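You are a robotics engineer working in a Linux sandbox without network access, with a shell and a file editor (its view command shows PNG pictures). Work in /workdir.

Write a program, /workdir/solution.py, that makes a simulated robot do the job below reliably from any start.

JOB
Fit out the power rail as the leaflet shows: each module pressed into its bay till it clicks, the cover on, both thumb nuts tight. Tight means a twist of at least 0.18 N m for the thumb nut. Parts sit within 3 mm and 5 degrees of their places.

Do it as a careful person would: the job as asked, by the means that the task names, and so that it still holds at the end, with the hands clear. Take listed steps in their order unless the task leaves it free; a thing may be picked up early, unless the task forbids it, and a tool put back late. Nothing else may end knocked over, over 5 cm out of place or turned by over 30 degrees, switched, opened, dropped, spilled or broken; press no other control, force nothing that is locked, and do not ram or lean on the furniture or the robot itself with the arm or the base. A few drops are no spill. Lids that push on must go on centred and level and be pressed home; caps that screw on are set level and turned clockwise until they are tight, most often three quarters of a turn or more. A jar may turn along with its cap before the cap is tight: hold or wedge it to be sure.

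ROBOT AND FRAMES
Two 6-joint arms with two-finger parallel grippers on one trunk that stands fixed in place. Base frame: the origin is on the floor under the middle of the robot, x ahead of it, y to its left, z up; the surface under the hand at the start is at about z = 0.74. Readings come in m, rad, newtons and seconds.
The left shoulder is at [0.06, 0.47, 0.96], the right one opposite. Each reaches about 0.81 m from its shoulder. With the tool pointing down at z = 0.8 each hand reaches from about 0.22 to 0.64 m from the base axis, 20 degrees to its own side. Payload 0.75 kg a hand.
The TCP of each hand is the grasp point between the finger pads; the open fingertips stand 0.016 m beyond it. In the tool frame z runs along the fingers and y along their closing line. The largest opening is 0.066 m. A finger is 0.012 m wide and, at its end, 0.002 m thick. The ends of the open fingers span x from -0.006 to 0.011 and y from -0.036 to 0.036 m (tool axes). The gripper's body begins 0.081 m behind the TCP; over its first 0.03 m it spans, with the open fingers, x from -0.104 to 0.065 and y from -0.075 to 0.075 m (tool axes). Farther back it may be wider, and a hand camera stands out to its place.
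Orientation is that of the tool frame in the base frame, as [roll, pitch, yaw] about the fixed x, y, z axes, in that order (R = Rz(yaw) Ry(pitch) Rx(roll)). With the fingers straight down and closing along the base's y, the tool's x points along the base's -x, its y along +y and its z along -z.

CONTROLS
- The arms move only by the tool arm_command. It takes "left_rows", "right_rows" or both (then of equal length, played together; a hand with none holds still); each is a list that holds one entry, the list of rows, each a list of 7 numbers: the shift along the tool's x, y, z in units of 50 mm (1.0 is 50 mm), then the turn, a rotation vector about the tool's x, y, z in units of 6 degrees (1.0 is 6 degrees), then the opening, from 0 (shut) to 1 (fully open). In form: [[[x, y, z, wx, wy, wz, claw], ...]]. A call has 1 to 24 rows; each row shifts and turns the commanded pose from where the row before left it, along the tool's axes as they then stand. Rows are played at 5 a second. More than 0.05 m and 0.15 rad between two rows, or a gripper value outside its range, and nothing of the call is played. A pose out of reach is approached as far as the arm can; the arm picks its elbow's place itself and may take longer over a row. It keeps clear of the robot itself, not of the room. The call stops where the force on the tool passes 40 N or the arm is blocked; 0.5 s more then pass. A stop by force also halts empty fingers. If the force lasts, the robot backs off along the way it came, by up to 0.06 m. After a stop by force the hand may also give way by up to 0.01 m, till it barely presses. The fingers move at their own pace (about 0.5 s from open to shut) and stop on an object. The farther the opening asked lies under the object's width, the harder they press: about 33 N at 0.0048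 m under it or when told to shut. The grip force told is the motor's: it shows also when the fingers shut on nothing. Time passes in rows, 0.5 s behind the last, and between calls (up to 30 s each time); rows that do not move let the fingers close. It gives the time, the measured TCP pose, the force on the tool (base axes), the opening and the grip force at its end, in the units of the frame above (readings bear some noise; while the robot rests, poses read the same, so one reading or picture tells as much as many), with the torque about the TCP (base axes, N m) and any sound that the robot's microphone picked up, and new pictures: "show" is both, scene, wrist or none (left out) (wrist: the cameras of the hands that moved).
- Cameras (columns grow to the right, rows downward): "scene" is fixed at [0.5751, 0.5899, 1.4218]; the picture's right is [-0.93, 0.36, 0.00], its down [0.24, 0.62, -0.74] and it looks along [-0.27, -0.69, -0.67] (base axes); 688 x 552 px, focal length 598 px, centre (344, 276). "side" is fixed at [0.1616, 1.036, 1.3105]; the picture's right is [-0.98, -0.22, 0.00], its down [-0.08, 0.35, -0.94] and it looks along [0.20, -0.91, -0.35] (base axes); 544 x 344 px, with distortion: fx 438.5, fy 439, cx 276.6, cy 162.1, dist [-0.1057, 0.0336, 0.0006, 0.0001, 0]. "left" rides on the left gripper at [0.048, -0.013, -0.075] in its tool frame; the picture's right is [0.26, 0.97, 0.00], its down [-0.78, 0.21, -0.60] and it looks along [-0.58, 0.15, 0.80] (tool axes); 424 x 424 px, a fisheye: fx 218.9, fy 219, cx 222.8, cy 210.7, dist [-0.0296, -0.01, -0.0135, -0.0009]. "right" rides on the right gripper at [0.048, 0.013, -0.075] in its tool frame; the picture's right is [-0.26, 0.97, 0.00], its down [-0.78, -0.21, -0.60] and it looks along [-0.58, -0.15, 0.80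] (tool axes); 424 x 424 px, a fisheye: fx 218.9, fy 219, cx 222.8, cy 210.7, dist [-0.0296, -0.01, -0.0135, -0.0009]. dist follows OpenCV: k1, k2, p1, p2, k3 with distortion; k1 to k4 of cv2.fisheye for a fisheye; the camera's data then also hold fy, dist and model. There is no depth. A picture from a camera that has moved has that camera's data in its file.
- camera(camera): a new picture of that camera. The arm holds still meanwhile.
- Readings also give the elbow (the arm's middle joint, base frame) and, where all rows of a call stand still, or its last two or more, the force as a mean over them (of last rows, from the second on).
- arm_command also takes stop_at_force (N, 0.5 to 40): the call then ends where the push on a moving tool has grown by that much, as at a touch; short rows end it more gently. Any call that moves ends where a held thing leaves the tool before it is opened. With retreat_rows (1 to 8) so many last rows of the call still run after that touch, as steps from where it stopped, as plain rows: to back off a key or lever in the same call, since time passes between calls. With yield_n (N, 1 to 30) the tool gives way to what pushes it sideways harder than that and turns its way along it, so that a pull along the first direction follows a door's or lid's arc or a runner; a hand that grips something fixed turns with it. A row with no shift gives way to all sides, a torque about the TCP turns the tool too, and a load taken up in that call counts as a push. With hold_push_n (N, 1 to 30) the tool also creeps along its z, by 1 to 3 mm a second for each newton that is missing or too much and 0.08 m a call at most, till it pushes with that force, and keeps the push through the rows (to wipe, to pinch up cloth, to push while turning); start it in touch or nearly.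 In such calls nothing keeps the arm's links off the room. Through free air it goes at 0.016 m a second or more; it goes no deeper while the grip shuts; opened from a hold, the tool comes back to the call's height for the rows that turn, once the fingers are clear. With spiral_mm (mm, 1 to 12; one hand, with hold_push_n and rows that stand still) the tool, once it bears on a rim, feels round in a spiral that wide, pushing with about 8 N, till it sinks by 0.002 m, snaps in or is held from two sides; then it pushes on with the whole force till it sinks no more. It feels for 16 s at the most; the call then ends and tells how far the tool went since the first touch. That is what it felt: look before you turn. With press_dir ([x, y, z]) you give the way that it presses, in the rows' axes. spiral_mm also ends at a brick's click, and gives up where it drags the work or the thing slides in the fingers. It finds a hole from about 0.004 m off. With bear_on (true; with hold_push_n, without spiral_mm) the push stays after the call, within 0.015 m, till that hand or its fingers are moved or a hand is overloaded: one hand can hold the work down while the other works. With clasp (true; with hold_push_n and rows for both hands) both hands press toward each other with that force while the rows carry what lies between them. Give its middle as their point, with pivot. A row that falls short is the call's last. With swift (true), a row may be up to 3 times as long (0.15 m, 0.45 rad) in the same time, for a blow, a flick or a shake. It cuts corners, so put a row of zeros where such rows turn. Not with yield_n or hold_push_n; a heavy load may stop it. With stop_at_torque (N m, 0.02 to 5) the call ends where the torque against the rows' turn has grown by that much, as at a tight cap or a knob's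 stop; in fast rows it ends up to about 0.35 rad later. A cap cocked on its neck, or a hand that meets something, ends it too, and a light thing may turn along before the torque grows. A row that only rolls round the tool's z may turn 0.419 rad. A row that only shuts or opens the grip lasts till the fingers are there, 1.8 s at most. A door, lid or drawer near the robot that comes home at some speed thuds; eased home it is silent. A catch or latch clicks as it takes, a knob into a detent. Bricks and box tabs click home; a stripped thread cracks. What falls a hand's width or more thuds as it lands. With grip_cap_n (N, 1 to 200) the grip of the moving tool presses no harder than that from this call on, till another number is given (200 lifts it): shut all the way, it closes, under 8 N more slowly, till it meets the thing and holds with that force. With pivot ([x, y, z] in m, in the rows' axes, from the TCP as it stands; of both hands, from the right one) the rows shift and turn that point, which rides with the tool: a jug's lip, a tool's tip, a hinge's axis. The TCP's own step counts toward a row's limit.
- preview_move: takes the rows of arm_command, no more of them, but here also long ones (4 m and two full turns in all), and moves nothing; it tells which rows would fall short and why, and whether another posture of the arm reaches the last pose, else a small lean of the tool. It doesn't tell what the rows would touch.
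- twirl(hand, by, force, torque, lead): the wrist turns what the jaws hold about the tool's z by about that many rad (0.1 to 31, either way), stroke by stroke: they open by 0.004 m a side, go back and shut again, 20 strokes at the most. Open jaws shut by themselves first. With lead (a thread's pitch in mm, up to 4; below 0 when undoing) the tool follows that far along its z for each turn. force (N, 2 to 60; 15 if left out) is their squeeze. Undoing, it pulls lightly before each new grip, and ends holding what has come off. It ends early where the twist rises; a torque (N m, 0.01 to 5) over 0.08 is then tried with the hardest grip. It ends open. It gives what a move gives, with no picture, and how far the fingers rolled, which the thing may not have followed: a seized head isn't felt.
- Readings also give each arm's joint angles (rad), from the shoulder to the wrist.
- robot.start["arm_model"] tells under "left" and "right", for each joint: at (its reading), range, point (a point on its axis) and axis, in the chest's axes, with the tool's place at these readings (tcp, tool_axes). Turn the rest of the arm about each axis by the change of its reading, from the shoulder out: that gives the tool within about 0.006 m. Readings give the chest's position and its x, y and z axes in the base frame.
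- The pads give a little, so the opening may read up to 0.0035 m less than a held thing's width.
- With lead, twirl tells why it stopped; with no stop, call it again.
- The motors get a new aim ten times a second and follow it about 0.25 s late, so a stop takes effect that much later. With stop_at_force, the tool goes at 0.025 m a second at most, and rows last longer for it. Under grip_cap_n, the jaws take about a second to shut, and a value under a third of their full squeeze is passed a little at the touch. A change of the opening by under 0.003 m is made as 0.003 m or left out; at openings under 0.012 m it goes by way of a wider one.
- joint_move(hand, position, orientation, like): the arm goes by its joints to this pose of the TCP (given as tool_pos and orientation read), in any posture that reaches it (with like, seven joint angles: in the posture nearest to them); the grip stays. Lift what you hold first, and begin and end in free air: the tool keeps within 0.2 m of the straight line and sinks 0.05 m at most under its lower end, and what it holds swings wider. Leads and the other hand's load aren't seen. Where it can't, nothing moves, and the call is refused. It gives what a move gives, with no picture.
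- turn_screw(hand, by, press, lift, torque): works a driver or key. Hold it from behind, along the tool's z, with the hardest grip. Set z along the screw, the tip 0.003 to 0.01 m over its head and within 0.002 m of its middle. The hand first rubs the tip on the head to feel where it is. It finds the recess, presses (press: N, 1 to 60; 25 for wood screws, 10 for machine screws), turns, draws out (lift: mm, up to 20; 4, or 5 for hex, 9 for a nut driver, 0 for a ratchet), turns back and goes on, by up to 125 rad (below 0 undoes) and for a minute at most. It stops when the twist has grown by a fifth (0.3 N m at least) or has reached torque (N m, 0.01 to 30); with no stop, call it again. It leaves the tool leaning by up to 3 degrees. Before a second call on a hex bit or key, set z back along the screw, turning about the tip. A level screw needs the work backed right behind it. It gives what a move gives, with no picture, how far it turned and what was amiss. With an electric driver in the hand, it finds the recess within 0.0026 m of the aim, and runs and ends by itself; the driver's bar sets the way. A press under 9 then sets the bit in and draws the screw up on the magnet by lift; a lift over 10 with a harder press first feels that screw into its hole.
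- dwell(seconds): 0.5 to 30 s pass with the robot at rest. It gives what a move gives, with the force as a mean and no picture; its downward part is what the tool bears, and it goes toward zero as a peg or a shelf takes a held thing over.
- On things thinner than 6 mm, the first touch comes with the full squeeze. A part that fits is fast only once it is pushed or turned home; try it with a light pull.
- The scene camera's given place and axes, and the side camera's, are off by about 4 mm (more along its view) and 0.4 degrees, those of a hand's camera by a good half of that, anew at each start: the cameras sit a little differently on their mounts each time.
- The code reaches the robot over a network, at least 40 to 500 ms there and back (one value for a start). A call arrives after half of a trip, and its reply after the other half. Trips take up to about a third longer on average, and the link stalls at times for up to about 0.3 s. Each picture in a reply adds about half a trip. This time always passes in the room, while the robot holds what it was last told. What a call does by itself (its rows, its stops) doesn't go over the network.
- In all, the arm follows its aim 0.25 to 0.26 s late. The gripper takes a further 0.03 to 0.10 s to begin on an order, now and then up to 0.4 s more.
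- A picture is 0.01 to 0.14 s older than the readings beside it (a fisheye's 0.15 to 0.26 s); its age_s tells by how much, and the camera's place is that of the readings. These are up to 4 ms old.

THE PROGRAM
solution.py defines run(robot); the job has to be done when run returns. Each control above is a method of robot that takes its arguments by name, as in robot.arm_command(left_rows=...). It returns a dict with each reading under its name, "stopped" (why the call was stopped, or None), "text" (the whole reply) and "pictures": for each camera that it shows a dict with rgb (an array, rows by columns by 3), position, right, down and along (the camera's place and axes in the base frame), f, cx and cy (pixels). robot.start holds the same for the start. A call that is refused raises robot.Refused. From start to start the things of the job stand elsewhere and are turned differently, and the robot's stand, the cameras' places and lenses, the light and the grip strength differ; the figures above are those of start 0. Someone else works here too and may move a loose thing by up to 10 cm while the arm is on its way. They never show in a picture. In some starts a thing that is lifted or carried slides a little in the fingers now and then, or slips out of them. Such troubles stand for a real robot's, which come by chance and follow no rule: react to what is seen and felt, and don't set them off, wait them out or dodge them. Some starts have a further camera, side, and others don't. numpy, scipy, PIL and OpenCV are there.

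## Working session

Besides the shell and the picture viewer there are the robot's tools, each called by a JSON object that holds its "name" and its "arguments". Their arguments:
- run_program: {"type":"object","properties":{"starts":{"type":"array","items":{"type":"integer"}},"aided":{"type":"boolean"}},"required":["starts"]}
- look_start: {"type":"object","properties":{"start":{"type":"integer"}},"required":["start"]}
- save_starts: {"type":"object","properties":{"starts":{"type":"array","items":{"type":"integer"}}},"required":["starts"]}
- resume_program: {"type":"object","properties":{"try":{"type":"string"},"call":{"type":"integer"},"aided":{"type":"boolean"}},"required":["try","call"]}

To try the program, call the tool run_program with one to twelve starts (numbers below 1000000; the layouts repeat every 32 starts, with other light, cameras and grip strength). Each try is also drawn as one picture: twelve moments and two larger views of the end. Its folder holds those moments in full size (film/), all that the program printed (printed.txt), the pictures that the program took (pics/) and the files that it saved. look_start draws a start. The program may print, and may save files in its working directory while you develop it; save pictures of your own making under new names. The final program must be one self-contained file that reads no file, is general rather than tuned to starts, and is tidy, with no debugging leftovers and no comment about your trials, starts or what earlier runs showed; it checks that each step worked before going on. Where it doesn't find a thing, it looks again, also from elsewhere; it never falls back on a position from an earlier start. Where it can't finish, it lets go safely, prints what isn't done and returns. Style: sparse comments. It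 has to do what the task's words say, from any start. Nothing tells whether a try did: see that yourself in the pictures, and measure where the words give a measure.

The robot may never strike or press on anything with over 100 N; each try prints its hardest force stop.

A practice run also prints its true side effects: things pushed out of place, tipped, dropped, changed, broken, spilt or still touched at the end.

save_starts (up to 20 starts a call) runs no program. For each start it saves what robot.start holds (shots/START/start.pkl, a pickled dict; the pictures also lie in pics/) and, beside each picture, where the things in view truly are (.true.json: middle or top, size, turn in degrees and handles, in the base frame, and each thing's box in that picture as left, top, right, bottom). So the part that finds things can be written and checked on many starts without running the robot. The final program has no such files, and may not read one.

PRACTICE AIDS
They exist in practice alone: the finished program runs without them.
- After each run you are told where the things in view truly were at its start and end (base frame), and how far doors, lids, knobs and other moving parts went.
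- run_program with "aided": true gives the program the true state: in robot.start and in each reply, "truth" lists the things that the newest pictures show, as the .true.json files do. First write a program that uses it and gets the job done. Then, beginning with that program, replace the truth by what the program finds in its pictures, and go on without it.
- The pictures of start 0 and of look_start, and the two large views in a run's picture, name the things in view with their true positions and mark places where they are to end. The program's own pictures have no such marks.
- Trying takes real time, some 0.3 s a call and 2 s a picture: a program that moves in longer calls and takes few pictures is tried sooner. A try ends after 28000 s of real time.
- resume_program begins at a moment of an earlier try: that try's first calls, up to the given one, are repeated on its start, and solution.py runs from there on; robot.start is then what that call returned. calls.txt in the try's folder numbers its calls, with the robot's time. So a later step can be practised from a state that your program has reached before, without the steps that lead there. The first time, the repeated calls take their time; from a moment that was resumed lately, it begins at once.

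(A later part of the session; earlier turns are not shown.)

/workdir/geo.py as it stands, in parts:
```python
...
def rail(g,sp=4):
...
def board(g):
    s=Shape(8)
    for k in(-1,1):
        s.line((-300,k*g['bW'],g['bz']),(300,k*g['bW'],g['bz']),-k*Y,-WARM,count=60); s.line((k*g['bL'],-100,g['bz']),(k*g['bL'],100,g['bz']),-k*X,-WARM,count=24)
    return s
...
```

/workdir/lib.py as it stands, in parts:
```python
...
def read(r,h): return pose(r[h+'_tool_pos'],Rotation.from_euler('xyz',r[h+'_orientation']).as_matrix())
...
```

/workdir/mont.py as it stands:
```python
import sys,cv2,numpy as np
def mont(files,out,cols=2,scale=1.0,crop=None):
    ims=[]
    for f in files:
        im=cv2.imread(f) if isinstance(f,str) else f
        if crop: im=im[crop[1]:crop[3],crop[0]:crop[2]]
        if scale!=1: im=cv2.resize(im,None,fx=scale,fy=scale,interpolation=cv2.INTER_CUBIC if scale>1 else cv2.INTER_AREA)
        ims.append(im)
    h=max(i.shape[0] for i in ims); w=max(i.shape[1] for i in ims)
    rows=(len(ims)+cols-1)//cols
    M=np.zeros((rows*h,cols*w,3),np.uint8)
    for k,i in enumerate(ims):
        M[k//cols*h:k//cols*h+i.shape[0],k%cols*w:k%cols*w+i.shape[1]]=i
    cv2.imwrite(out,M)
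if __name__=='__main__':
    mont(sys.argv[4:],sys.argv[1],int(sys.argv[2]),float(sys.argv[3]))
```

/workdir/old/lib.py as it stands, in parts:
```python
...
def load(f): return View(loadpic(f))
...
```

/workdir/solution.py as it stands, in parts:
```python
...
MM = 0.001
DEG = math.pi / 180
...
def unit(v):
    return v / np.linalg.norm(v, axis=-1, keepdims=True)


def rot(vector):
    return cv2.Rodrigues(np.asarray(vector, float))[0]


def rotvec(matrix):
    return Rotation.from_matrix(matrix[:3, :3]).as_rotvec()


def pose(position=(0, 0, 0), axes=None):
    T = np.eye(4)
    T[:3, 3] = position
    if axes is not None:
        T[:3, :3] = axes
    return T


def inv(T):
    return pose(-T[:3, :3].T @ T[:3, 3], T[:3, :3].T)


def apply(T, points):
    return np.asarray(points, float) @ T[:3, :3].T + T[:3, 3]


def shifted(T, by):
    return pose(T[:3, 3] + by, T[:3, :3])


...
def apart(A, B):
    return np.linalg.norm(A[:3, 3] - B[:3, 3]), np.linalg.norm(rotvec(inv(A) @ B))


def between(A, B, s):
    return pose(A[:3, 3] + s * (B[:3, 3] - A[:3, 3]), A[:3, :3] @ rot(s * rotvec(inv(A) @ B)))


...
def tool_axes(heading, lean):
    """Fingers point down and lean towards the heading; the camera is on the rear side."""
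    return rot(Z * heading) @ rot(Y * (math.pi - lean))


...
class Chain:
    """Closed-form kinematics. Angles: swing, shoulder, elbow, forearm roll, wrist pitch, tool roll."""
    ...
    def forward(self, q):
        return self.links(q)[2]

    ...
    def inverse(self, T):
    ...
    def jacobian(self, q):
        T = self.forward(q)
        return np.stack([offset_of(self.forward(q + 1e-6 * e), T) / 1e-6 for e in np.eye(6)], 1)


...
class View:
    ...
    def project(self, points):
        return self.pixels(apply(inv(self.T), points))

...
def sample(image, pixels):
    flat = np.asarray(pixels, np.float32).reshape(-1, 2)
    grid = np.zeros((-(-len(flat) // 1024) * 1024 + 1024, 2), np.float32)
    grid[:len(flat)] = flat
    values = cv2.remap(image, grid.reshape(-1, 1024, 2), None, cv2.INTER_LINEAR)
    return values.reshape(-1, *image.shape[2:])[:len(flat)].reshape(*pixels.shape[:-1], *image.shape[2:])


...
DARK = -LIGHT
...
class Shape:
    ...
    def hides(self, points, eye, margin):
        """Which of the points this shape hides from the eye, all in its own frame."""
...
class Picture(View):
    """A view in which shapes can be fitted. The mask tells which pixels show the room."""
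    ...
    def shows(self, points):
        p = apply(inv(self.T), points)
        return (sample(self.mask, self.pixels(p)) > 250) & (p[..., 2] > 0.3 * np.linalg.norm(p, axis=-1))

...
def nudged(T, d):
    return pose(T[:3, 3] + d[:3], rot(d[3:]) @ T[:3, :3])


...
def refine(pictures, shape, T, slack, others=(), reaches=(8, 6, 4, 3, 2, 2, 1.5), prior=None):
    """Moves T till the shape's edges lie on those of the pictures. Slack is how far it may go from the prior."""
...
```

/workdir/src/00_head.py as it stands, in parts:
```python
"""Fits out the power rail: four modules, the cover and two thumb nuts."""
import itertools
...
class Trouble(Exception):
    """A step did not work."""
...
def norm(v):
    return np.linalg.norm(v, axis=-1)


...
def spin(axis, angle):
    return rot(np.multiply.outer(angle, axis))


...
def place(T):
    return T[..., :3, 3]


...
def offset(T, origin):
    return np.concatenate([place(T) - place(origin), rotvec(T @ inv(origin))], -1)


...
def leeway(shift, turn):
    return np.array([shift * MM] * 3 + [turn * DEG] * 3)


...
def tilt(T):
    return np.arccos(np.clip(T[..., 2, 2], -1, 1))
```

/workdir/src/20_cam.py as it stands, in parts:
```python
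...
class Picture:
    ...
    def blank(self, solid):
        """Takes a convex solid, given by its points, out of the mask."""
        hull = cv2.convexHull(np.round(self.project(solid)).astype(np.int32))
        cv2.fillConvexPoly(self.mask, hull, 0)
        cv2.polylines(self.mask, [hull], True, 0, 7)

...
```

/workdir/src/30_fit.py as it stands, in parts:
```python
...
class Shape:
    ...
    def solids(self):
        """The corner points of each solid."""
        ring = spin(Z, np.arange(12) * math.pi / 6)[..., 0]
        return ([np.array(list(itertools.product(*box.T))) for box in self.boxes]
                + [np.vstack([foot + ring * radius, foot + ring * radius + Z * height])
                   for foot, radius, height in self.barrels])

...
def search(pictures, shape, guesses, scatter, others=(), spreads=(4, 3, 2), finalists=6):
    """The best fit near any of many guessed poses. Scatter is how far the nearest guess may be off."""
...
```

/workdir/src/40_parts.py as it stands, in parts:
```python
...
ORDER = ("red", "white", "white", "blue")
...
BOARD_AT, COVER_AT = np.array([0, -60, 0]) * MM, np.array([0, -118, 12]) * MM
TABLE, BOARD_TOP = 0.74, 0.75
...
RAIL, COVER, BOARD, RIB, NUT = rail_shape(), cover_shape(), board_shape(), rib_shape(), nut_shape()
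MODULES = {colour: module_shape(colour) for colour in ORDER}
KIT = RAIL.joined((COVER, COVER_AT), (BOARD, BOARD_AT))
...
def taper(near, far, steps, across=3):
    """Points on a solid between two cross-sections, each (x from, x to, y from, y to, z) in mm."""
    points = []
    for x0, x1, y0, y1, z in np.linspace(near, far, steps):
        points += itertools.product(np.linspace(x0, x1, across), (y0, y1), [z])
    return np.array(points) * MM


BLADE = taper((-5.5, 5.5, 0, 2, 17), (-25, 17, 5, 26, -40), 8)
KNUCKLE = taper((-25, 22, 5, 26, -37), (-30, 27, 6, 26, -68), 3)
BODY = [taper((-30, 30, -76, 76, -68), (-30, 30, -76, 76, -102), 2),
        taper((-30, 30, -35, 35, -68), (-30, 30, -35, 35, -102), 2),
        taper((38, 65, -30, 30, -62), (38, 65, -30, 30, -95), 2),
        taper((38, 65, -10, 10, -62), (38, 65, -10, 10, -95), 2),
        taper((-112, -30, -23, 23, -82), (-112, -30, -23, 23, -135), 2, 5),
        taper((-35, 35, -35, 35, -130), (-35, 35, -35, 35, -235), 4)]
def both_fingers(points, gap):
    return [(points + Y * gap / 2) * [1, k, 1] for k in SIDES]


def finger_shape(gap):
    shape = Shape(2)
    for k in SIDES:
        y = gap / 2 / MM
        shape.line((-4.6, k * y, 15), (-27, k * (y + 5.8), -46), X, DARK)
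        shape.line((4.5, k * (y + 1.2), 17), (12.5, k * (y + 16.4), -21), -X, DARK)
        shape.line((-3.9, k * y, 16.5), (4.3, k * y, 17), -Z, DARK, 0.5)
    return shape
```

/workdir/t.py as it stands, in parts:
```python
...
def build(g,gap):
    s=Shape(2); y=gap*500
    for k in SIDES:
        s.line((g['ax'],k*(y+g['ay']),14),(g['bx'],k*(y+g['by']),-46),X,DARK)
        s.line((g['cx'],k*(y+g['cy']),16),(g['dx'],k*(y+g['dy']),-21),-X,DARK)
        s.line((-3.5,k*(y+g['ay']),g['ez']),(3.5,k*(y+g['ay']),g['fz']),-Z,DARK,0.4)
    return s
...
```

View /workdir/v/a.png

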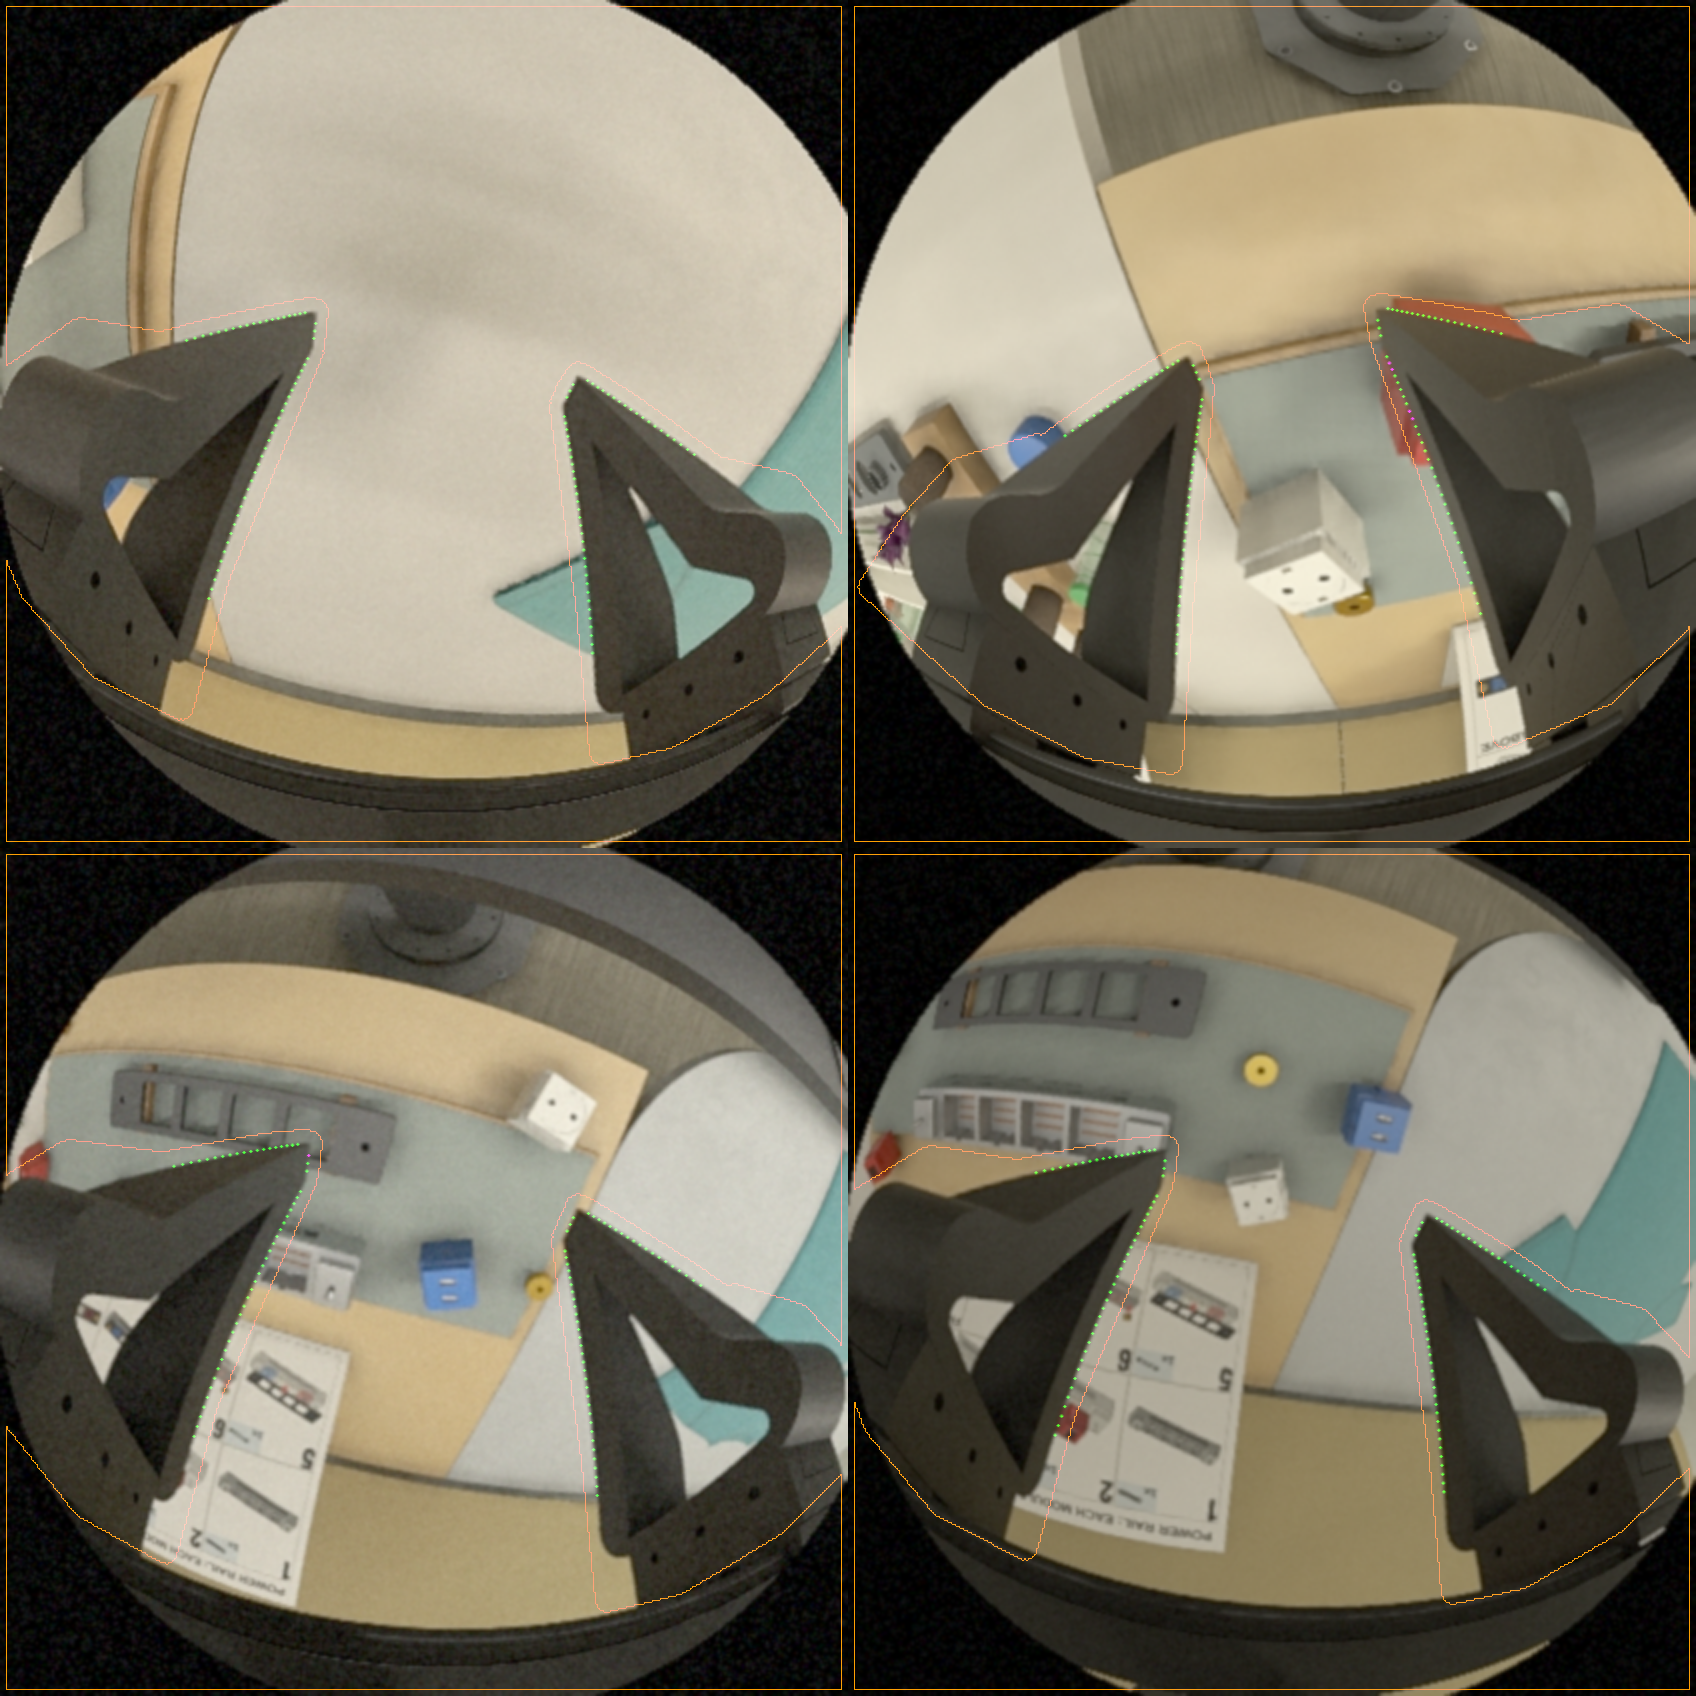

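```bash
cd /workdir && python3 - <<'E'
import re
s=open('src/40_parts.py').read()
a=s.index('BLADE = taper'); b=s.index('BODY = [')
s=s[:a]+'''PAD = np.array([3, 0, 9]) * MM
TIP = np.array([3, 0, 17]) * MM
WIDEST = 66 * MM
BLADE = taper((-2, 8.5, 0, 2, 17), (-21, 19, 5, 24.5, -37), 8)
KNUCKLE = taper((-21, 23, 5, 26, -36), (-26, 30, 6, 26, -66), 3)
'''+s[b:]
a=s.index('        shape.line((-4.6')
s=s[:a]+'''        shape.line((-1.9, k * (y + 0.2), 15.6), (-23.6, k * (y + 6.1), -44.4), X, DARK)
        shape.line((8, k * (y + 2.1), 17.6), (15.7, k * (y + 17), -19.4), -X, DARK)
        shape.line((0, k * (y + 0.2), 17.2), (7, k * (y + 0.2), 17.2), -Z, DARK, 0.4)
    return shape
'''
open('src/40_parts.py','w').write(s)
E
cat > src/50_arm.py <<'E'


# ---------------------------------------------------------------- moving an arm

class Arm:
    """One arm. The poses it takes and tells are true ones: the errors of its readings are taken out."""

    STRETCH = 0.597
    STILL = np.array([0.5, 0.5, 0.8, 2.5, 2.0, 3.0]) * 1e-3

    def __init__(self, robot, side):
        self.robot, self.side = robot, side
        self.outward = 1 if side == "left" else -1
        self.chain = Chain(robot.start, side)
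        self.reply = robot.start
        self.command = self.reading()
        self.claw = min(self.gap / WIDEST, 1.0)
        self.errors = np.zeros(6)
        self.told_mount = inv(self.command) @ Picture(robot.start["pictures"][side]).T
        self.mount = self.told_mount
        # How far each joint rests from its aim after moving up and after moving down its range.
        self.lag = np.array([[-2.5, -6, -8, -4, 1, -3], [2.5, 36, 2, 3, 8, 4]]) * 1e-3
        self.load = self.grip = None

    def reading(self):
        axes = Rotation.from_euler("xyz", self.reply[self.side + "_orientation"]).as_matrix()
        return pose(self.reply[self.side + "_tool_pos"], axes)

    @property
    def T(self):
        return self.chain.forward(self.chain.inverse(self.reading()) + self.errors)

    @property
    def gap(self):
        return self.reply[self.side + "_finger_gap"]

    @property
    def force(self):
        return np.array(self.reply.get(self.side + "_mean force", self.reply[self.side + "_contact_force"]))

    def angles(self, T):
        return self.chain.inverse(T) - self.errors

    def strain(self, T):
        """Zero for a comfortable pose, infinite for one that is out of reach."""
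        q = self.angles(T)
        stretch = norm(self.chain.wrist(T))
        margin = np.minimum(q - self.chain.limits[0], self.chain.limits[1] - q).min(-1)
        ahead = self.chain.wrist(T)[..., 0]
        possible = (stretch < self.STRETCH - 0.004) & (stretch > 0.2) & (margin > 0.04) & (q[..., 4] > 0.3) & (ahead > 0.1)
        effort = (np.maximum(stretch - 0.56, 0) / 0.04) ** 2 + np.maximum(0.6 - q[..., 4], 0) + np.maximum(0.25 - margin, 0)
        return np.where(possible, effort, np.inf)

    def within_reach(self, T):
        wrist = self.chain.wrist(T)
        spare = np.sqrt(np.maximum(self.STRETCH ** 2 - wrist[..., 2] ** 2, 0)) - norm(wrist[..., :2])
        return shifted(T, unit(wrist * [1, 1, 0]) * np.minimum(spare, 0)[..., None])

    def lag_scale(self, T):
        """The shoulder's friction grows with the arm's overhang."""
        scale = np.ones((2, 6))
        scale[1, 1] = norm((place(T) - self.chain.shoulder)[:2]) / 0.6
        return scale

    def send(self, aims, rest=1, **options):
        """Plays commanded poses as they are. Tells whether the call ran to its end."""
        rows = []
        for aim in aims:
            distance, angle = apart(aim, self.command)
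            count = max(1, math.ceil(distance / 0.048), math.ceil(angle / 0.145))
            for point in between(self.command, aim, np.arange(1, count + 1) / count):
                step = inv(self.command) @ point
                rows.append([*(place(step) / 0.05).tolist(), *(rotvec(step) / (6 * DEG)).tolist(), self.claw])
                self.command = point
        rows += [[0.0] * 6 + [self.claw]] * rest
        self.heard = ""
        for first in range(0, len(rows), 24):
            self.reply = self.robot.arm_command(**{self.side + "_rows": [rows[first:first + 24]]}, **options)
            self.heard += self.reply["text"]
            if self.reply["stopped"]:
                self.command = self.reading()
                return False
        return True

    def follow(self, path, free=True, **options):
        """Goes through true poses, aiming past each by the joints' friction."""
        q, aim = self.chain.inverse(self.reading()), self.chain.inverse(self.command)
        began, falling, aims = q, np.zeros(6, int), []
        for T in self.within_reach(np.reshape(path, (-1, 4, 4))):
            goal = self.angles(T)
            moves = np.abs(goal - q) > self.STILL
            falling = np.where(moves, goal < q, falling)
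            aim = np.where(moves, goal - np.choose(falling, self.lag * self.lag_scale(T)), aim)
            q = np.where(moves, goal, q)
            aims.append(self.chain.forward(aim))
        if not self.send(aims, **options):
            return False
        if free:
            now = self.chain.inverse(self.reading())
            scale = self.lag_scale(self.T)
            surprise = now - aim - np.choose(falling, self.lag * scale)
            if np.abs(surprise).max() > 0.04:
                self.command = self.chain.forward(aim + surprise)
            else:
                for joint in np.flatnonzero(q != began):
                    self.lag[falling[joint], joint] += 0.5 * surprise[joint] / scale[falling[joint], joint]
        return True

    def line(self, A, B, step=12 * MM):
        distance, angle = apart(A, B)
        count = max(1, math.ceil(distance / step), math.ceil(angle / 0.12))
        return between(A, B, np.arange(1, count + 1) / count)

    def sweep(self, A, B):
        """From A to B by the joints, never lower than the straight line."""
        a, b = self.chain.inverse(A), self.chain.inverse(B)
        count = max(1, math.ceil(np.abs(b - a).max() / 0.12), math.ceil(apart(A, B)[0] / 0.035))
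        shares = np.arange(1, count + 1) / count
        path = self.chain.forward(a + np.outer(shares, b - a))
        path[:, 2, 3] = np.maximum(path[:, 2, 3], A[2, 3] + shares * (B[2, 3] - A[2, 3]))
        return self.within_reach(path)

    def go(self, T, step=12 * MM, **options):
        return self.follow(self.line(self.T, T, step), **options)

    def settle(self, T, tolerance=0.7 * MM, tries=3):
        """Corrects the last millimetres. The wrist moves in jerks, so it is left alone where it can be."""
        for _ in range(tries):
            miss = offset(T, self.T)
            if norm(miss[3:]) > 0.6 * DEG:
                self.go(T)
            elif norm(miss[:3]) > tolerance:
                q = self.chain.inverse(self.T)
                q[:3] += np.linalg.solve(self.chain.jacobian(q)[:3, :3], miss[:3])
                self.follow(self.chain.forward(q))

    def open(self, gap):
        self.claw = float(np.clip(gap / WIDEST, 0, 1))
        self.send([], rest=3)

    def shoot(self):
        """A new picture, with its true place and with the fingers masked."""
        picture = Picture(self.robot.camera(camera=self.side)["pictures"][self.side])
        picture.angles = self.chain.inverse(picture.T @ inv(self.told_mount))
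        picture.tool = self.chain.forward(picture.angles + self.errors)
        picture.T = picture.tool @ self.mount
        for solid in both_fingers(BLADE, self.gap) + both_fingers(KNUCKLE, self.gap):
            picture.blank(apply(picture.tool, solid))
        picture.mask[370:] = 0
        return picture

    def find_mount(self):
        """Finds where the camera really sits from where it sees the open fingers."""
        picture = Picture(self.robot.camera(camera=self.side)["pictures"][self.side])
        picture.T = self.told_mount
        guesses = nudged(np.eye(4), random.normal(size=(1500, 6)) * leeway(2.5, 0.15))
        fit = search([picture], finger_shape(self.gap), guesses, leeway(1, 0.05), finalists=3)
        if fit.score > 0.5:
            self.mount = inv(fit.T) @ self.told_mount
E
cat > src/60_terrain.py <<'E'


# ---------------------------------------------------------------- things and the room between them

class Thing:
    def __init__(self, name, shape, T):
        self.name, self.shape, self.T = name, shape, T


class Terrain:
    """A height map of the table with what stands on it."""

    CELL = 2 * MM
    CORNER = np.array([0.0, -0.8])
    SIZE = (500, 800)

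    def __init__(self, board, things):
        cells = np.stack(np.meshgrid(*(np.arange(n) for n in self.SIZE), [0], indexing="ij"), -1)[:, :, 0]
        along, back, _ = np.moveaxis(apply(inv(board), cells * self.CELL + [*self.CORNER, 0]), -1, 0)
        along = np.abs(along)
        leaflet = np.clip(1.4 * (back - 0.142 + 0.1 * along), 0, 0.28) * (along < 0.26)
        neighbours = np.where(along > 0.45, 0.12, 0.03) * (along > 0.385)
        height = np.maximum(np.maximum(leaflet, neighbours), 0.01 * ((along < 0.31) & (np.abs(back) < 0.105)))
        self.height = np.float32(board[2, 3] - 0.01 + np.where(back < -0.175, -0.02, height))
        for thing in things:
            for solid in thing.shape.solids():
                corners = apply(thing.T, solid)
                patch = np.zeros(self.SIZE, np.uint8)
                cv2.fillConvexPoly(patch, cv2.convexHull(self.cells(corners)[:, ::-1]), 1)
                self.height = np.maximum(self.height, patch * np.float32(corners[:, 2].max()))
        self.grown = {}

    def cells(self, points):
        cells = np.round((points[..., :2] - self.CORNER) / self.CELL).astype(np.int32)
        return np.clip(cells, 0, np.array(self.SIZE, np.int32) - 1)

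    def level(self, points, margin):
        """The highest level within the margin of each point; with a margin below zero, the lowest."""
        radius = round(margin / self.CELL)
        if radius not in self.grown:
            disc = cv2.getStructuringElement(cv2.MORPH_ELLIPSE, (2 * abs(radius) + 1,) * 2)
            self.grown[radius] = (cv2.dilate if radius > 0 else cv2.erode)(self.height, disc)
        cells = self.cells(points)
        return self.grown[radius][cells[..., 0], cells[..., 1]]

    def headroom(self, points, margin):
        return (points[..., 2] - self.level(points, margin)).min(-1)

    def clears(self, tools, gap, aside=0.0, above=0.0):
        """Whether the hand at each pose stays clear, with so much more to spare sideways and below."""
        blades = np.vstack(both_fingers(BLADE, gap))
        body = np.vstack(both_fingers(KNUCKLE, gap) + BODY)
        return ((self.headroom(apply(tools, blades), 2 * MM + aside) > 1.5 * MM + above)
                & (self.headroom(apply(tools, body), 6 * MM + aside) > 4 * MM + above))

    def open_between(self, eyes, target, keep_off):
        along = np.linspace(0, 1, 30)[:, None]
        near = target + unit(eyes - target) * keep_off
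        return self.headroom(near[:, None] + along * (eyes - near)[:, None], 2 * MM) > 0
E
cat > src/70_bench.py <<'E'


# ---------------------------------------------------------------- finding things

class Part(Thing):
    """A loose part. Modules carry a tally of the evidence that their rib is on the side they are thought to have it."""

    TINTS = {"red": (1, -1, 0), "blue": (-1, 0, 1), "white": (0, 0, 1), "nut": (0, 1, -1)}

    def __init__(self, kind):
        super().__init__("thumb nut" if kind == "nut" else kind + " module", MODULES.get(kind, NUT), None)
        self.kind = kind
        self.width = (26 if kind == "nut" else 45) * MM
        self.middle = Z * (10 if kind == "nut" else 23) * MM
        self.rib = 0.0
        self.fitted = False

    @property
    def centre(self):
        return apply(self.T, self.middle)

    def poses(self, centres, axes):
        return pose(centres - axes @ self.middle, axes)


FACES = spin(np.array([Z, X, X, Y, Y, X]), 1)[0] * 0 + rot(np.array([0 * X, X, -X, Y, -Y, 2 * X]) * math.pi / 2)
QUARTERS = spin(Z, np.arange(4) * math.pi / 2)


def tint_peaks(pictures, part, board, height, others):
    """Places at this height whose colour stands out like the part's, the clearest first."""
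    cell = 4 * MM
    grid = np.stack(np.meshgrid(np.arange(-0.46, 0.46, cell), np.arange(-0.2, 0.24, cell), [0.0]), -1)[:, :, 0]
    points = apply(board, grid) * [1, 1, 0] + Z * height
    size = part.width / cell
    layers = []
    for picture in pictures:
        tint = sample(np.log(picture.rgb + 10) @ np.float32(Part.TINTS[part.kind]), picture.project(points))
        shown = picture.shows(points) & (norm(points - place(picture.T)) < 0.42)
        for other in others:
            shown &= ~other.shape.hides(apply(inv(other.T), points), apply(inv(other.T), place(picture.T)), MM)
        if shown.any():
            tint = np.uint8(np.clip((tint - np.median(tint[shown])) * 60 + 128, 0, 255))
            around = cv2.medianBlur(np.where(shown, tint, np.uint8(128)), 2 * int(1.1 * size) + 1)
            layers.append(np.where(shown, (tint.astype(np.float32) - around) / 60, np.nan))
    seen = np.isfinite(layers).sum(0)
    response = np.nansum(np.clip(layers, -0.2, 0.7), 0) / (seen + 0.5)
    response = cv2.GaussianBlur(np.float32(response), (0, 0), 0.25 * size)
    crest = (response >= cv2.dilate(response, np.ones((2 * int(0.5 * size) + 1,) * 2))) & (response > 0.04)
    return points[crest][np.argsort(-response[crest])]


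def tint_contrast(pictures, part, T):
    """How much the part's colour stands out where it is thought to be."""
    ring = spin(Z, np.arange(16) * math.pi / 8)[..., 0] * part.width
    centre, contrasts = apply(T, part.middle), []
    for picture in pictures:
        across = np.cross(ring, unit(centre - place(picture.T)))
        inner, outer = centre + 0.35 * across, centre + 1.3 * part.width * unit(across)
        tint = np.log(picture.rgb + 10) @ np.float32(Part.TINTS[part.kind])
        inner, outer = (sample(tint, picture.project(p))[picture.shows(p)] for p in (inner, outer))
        if len(inner) > 5 and len(outer) > 3:
            contrasts.append(np.percentile(inner, 70) - np.median(outer))
    return np.median(contrasts) if contrasts else 0.0


def best_face(pictures, part, fit, others):
    """Tries the poses that look much like the fitted one."""
    turns = (QUARTERS[:2, None] @ FACES).reshape(-1, 3, 3) if part.kind != "nut" else FACES[[0, 5]]
    rivals = part.poses(apply(fit.T, part.middle), fit.T[:3, :3] @ turns.swapaxes(1, 2))
    rivals = np.concatenate([rivals, part.poses(apply(fit.T, part.middle), fit.T[:3, :3] @ turns)])
    fits = [refine(pictures, part.shape, T, leeway(4, 8), others, (4, 3, 2, 1.5)) for T in rivals]
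    return max(fits, key=lambda fit: fit.score + 0.03 * fit.T[2, 2])


def find_pose(pictures, part, centre, others):
    """The pose of a part whose middle is within about a centimetre of the given place."""
    count = 5000
    faces = FACES[np.maximum(random.integers(-6, 6, count), 0)]
    axes = rot(random.normal(size=(count, 3)) * [0.17, 0.17, 0]) @ spin(Z, random.uniform(0, 2 * math.pi, count)) @ faces
    guesses = part.poses(centre + random.normal(size=(count, 3)) * 0.13 * part.width, axes)
    fit = search(pictures, part.shape, guesses, leeway(1.5, 4 if part.kind != "nut" else 8), others)
    return best_face(pictures, part, fit, others)


class Bench:
    """The two arms and what they know of the table."""

    def __init__(self, robot):
        self.arms = [Arm(robot, side) for side in ("left", "right")]
        self.rail = self.cover = self.board = None
        self.parts = []

    def things(self, *without):
        held = [arm.load for arm in self.arms]
        return [thing for thing in (self.rail, self.cover, *self.parts)
                if thing.T is not None and thing not in without and thing not in held]

    def terrain(self, *without):
        return Terrain(self.board, self.things(*without))

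    def travel(self, arm, goal):
        """Goes to a pose over everything, as low as is safe."""
        terrain, here, goal = self.terrain(), arm.T, arm.within_reach(goal)
        gap = max(arm.gap, arm.claw * WIDEST)
        for lift in np.arange(0, 0.3, 0.012):
            level = min(here[2, 3], goal[2, 3]) + lift
            up, over = (arm.within_reach(shifted(T, Z * max(level - T[2, 3], 0))) for T in (here, goal))
            path = arm.sweep(up, over)
            check = np.concatenate([[up], path, nudged(path[:-1], offset(path[1:], path[:-1]) / 2)])
            clear = terrain.clears(check, gap, 12 * MM, 12 * MM).all()
            if clear and arm.load:
                corners = apply(check @ arm.grip, np.vstack(arm.load.shape.solids()))
                clear = terrain.headroom(corners, 20 * MM).min() > 14 * MM
            if clear:
                break
        else:
            raise Trouble(f"the {arm.side} hand has no clear way")
        rise = [*arm.line(here, up, 25 * MM), up] if apart(here, up)[0] > MM else []
        sink = [over, *arm.line(over, goal, 18 * MM)] if apart(over, goal)[0] > MM else []
        if not arm.follow([*rise, *path, *sink]):
            raise Trouble(f"the {arm.side} hand was stopped on its way")

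    def park(self, arm):
        rest = pose([0.30, 0.40 * arm.outward, 0.97], tool_axes(0, 0))
        if apart(arm.T, rest)[0] > 0.03:
            self.travel(arm, rest)

    def take_turn(self, arm):
        """Gets the other arm out of the way."""
        self.park(self.other(arm))

    def other(self, arm):
        return self.arms[arm is self.arms[0]]

    def vantage(self, arm, target, distance, heading, lean, without=()):
        """A pose that shows the target from about this distance and way, or None."""
        headings, leans, distances = np.meshgrid(np.arange(-180, 180, 10) * DEG, np.arange(-20, 66, 7.5) * DEG,
                                                 distance * np.array([1, 1.25, 1.6]))
        headings, leans, distances = headings.ravel(), leans.ravel(), distances.ravel()
        axes = tool_axes(headings, leans)
        eyes = target - axes @ unit(Z - 0.12 * X) * distances[:, None]
        tools = pose(eyes - axes @ place(arm.mount), axes)
        terrain = self.terrain()
        cost = (0.3 * arm.strain(tools) + 1 - np.cos(headings - heading) + 2 * (leans - lean) ** 2
                + 0.5 * (distances / distance - 1))
        cost[~terrain.clears(tools, WIDEST, 12 * MM, 15 * MM)] = np.inf
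        cost[~self.terrain(*without).open_between(eyes, target, 15 * MM)] = np.inf
        return tools[cost.argmin()] if np.isfinite(cost.min()) else None

    # ------------------------------------------------------------ the first look round

    def first_sight(self, arm):
        """Finds the kit in a picture, with the arm's errors still unknown."""
        for y, lean in ((0.17, 30), (0.2, 42), (0.14, 18)):
            arm.follow(arm.sweep(arm.T, pose([0.36, y * arm.outward, 0.99], tool_axes(0, lean * DEG))))
            picture = arm.shoot()
            count = 30000
            kits = pose(random.normal(size=(count, 3)) * [0.06, 0.075, 0.003] + [0.56, -0.03, BOARD_TOP],
                        spin(Z, random.normal(size=count) * 0.06 - math.pi / 2))
            if self.rail:
                kits = nudged(self.rail.T, random.normal(size=(count, 6)) * [0.02, 0.02, 0.003, 0, 0, 0.03])
            tools = arm.chain.forward(picture.angles + random.normal(size=(count, 6)) * [0.6, 0.6, 1, 2.5, 2, 2.5] * DEG)
            fit = search([picture], KIT, picture.tool @ inv(tools) @ kits, leeway(3, 1), spreads=(6, 4, 3, 2), finalists=10)
            if fit.score > 0.3 and fit.count > 200:
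                return picture, fit
        raise Trouble("the rail is not in sight")

    def calibrate(self, sights):
        """Finds the joints' errors and the kit's place that explain all sights of the kit."""
        arm, picture, fit = sights[0]
        kit = pose([*place(fit.T)[:2], BOARD_TOP], spin(Z, math.atan2(fit.T[1, 0], fit.T[0, 0])))
        slack = np.concatenate([[0.1, 0.1, 2 * MM, 0.002, 0.002, 0.3]] + [leeway(1e3 * 2.5 * DEG, 2.5)] * 2)
        weights = []
        for _, picture, fit in sights:
            spread = np.linalg.inv(fit.info + 1e-3 * np.eye(6)) + np.diag(leeway(0.7, 0.2) ** 2)
            weights.append(np.linalg.cholesky(np.linalg.inv(spread)).T)

        def misfit(x):
            errors = dict(zip(self.arms, x[6:].reshape(2, 6)))
            rows = [x / slack]
            for (arm, picture, fit), weight in zip(sights, weights):
                camera = arm.chain.forward(picture.angles + errors[arm]) @ arm.mount
                rows.append(weight @ offset(picture.T @ inv(camera) @ nudged(kit, x[:6]), fit.T))
            return np.concatenate(rows)

        x = least_squares(misfit, np.zeros(18), x_scale=slack, loss="soft_l1", f_scale=2).x
        for arm, errors in zip(self.arms, x[6:].reshape(2, 6)):
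            arm.errors = errors
        kit = nudged(kit, x[:6])
        self.rail, self.board = Thing("rail", RAIL, kit), kit @ pose(BOARD_AT)
        self.cover = Thing("cover", COVER, kit @ pose(COVER_AT))

    def survey(self):
        sights = []
        for arm in self.arms:
            arm.open(WIDEST)
            arm.find_mount()
        for arm in self.arms:
            sights.append((arm, *self.first_sight(arm)))
            self.calibrate(sights)
        for arm in self.arms[::-1]:
            self.take_turn(arm)
            for along, back, distance, heading, lean in ((0.08, 0.03, 0.2, 0, 35), (0.22, 0.03, 0.25, -70, 20),
                                                         (0.25, -0.05, 0.25, -20, 0), (0.25, 0.06, 0.25, 35, 25)):
                target = apply(self.board, [-arm.outward * along, back, 0.05])
                view = self.vantage(arm, target, distance, arm.outward * heading * DEG, lean * DEG, [self.rail])
                if view is None:
                    continue
                self.travel(arm, view)
                picture = arm.shoot()
                fit = self.find_kit(picture, KIT, 2.5)
                if fit.score > 0.3:
                    sights.append((arm, picture, fit))
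                    self.calibrate(sights)
        for _, picture, fit in sights:
            picture.T = self.rail.T @ inv(fit.T) @ picture.T
        pictures = [picture for _, picture, _ in sights]
        for kind in (*ORDER, "nut", "nut"):
            self.parts.append(Part(kind))
            self.discover(self.parts[-1], pictures)

    def find_kit(self, picture, shape, doubt):
        """Fits the rail, or more of the kit, to a picture from a camera that may be so many degrees off."""
        errors = nudged(picture.tool, random.normal(size=(3000, 6)) * leeway(1.5 * doubt, doubt))
        return search([picture], shape, errors @ inv(picture.tool) @ self.rail.T, leeway(1.5, 0.6), finalists=4)

    def discover(self, part, pictures, heights=(0.0,)):
        """Looks for a part anywhere in the pictures. Tells whether it was found."""
        others = self.things(part)
        for height in heights:
            level = self.board[2, 3] + part.middle[2] + height
            for centre in tint_peaks(pictures, part, self.board, level, others)[:6]:
                near = sorted((p for p in pictures if p.shows(centre)), key=lambda p: norm(place(p.T) - centre))[:3]
                fit = find_pose(near, part, centre, others)
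                contrast = tint_contrast(near, part, fit.T)
                print(part.name, "candidate", centre.round(3), len(near), round(fit.score, 2), fit.count, round(contrast, 2),
                      apply(fit.T, part.middle).round(4), round(tilt(fit.T) / DEG), round(math.atan2(fit.T[1, 0], fit.T[0, 0]) / DEG))  # DEV
                if fit.score > 0.35 and contrast > 0.08:
                    part.T, part.rib = fit.T, 0.0
                    return True
        return False
E
sed -i 's/^FACES = .*/FACES = rot(np.array([0 * X, X, -X, Y, -Y, 2 * X]) * math.pi \/ 2)/' src/70_bench.py
cat > dev.py <<'E'


# ---- development harness
import pickle, time, traceback, os
np.set_printoptions(precision=2, suppress=True, linewidth=200)
U = np.array([1e3] * 3 + [1 / DEG] * 3)
class Recorder:
    def __init__(s, robot):
        s.robot, s.start, s.Refused, s.log, s.t = robot, robot.start, robot.Refused, [], time.time()
        s.log.append(('start', {}, s.slim(robot.start))); s.inside = 0
    def slim(s, r):
        r = dict(r)
        r['pictures'] = {k: {**p, 'rgb': cv2.imencode('.png', np.asarray(p['rgb']))[1]} for k, p in r.get('pictures', {}).items() if k in ('left', 'right')}
        return r
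    def __getattr__(s, name):
        if name.startswith('__'): raise AttributeError(name)
        def call(**kw):
            t = time.time(); r = getattr(s.robot, name)(**kw); s.inside += time.time() - t
            s.log.append((name, kw, s.slim(r)))
            if r.get('stopped'): print(f'  [{len(s.log)-1}] STOP', r['stopped'][:150])
            for l in r.get('text', '').split('\n'):
                if any(w in l for w in ('sound', 'click', 'thud', 'crack', 'heard')): print(f'  [{len(s.log)-1}] TEXT', l[:150])
            return r
        return call
_run = run
def run(robot):
    global REC
    REC = Recorder(robot)
    try: _run(REC)
    except Exception: traceback.print_exc(file=__import__('sys').stdout)
    print('calls', len(REC.log) - 1, 'pictures', sum(e[0] == 'camera' for e in REC.log), 'real', round(time.time() - REC.t), 'in calls', round(REC.inside), 'clock', [e[2]['clock'] for e in REC.log if 'clock' in e[2]][-1])
    pickle.dump(REC.log, open('log.pkl', 'wb'))
E
cat > exp/s1.py <<'E'
def run(robot):
    print(os.path.exists('/workdir/lib.py'), os.getcwd())
    b = Bench(robot)
    cal = Bench.calibrate
    def c(self, sights):
        arm, p, f = sights[-1]
        print('sight', arm.side, round(f.score, 2), f.count, offset(f.T, self.rail.T) * U if self.rail else '')
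        cal(self, sights)
    Bench.calibrate = c
    b.survey()
    print(place(b.rail.T) * 1e3, rotvec(b.rail.T) / DEG, [a.errors / DEG for a in b.arms], [place(a.mount) * 1e3 for a in b.arms])
E
cat > build.sh <<'E'
#!/bin/bash
# build.sh [experiment]  : dev build;  build.sh final : final build
cd /workdir
if [ "$1" = final ]; then cat src/*.py | python3 strip.py > solution.py; else cat src/*.py $1 dev.py > solution.py; fi
python3 -m py_compile solution.py && wc -l solution.py
E
chmod +x build.sh; ./build.sh exp/s1.py
```

```text
1037 solution.py
```

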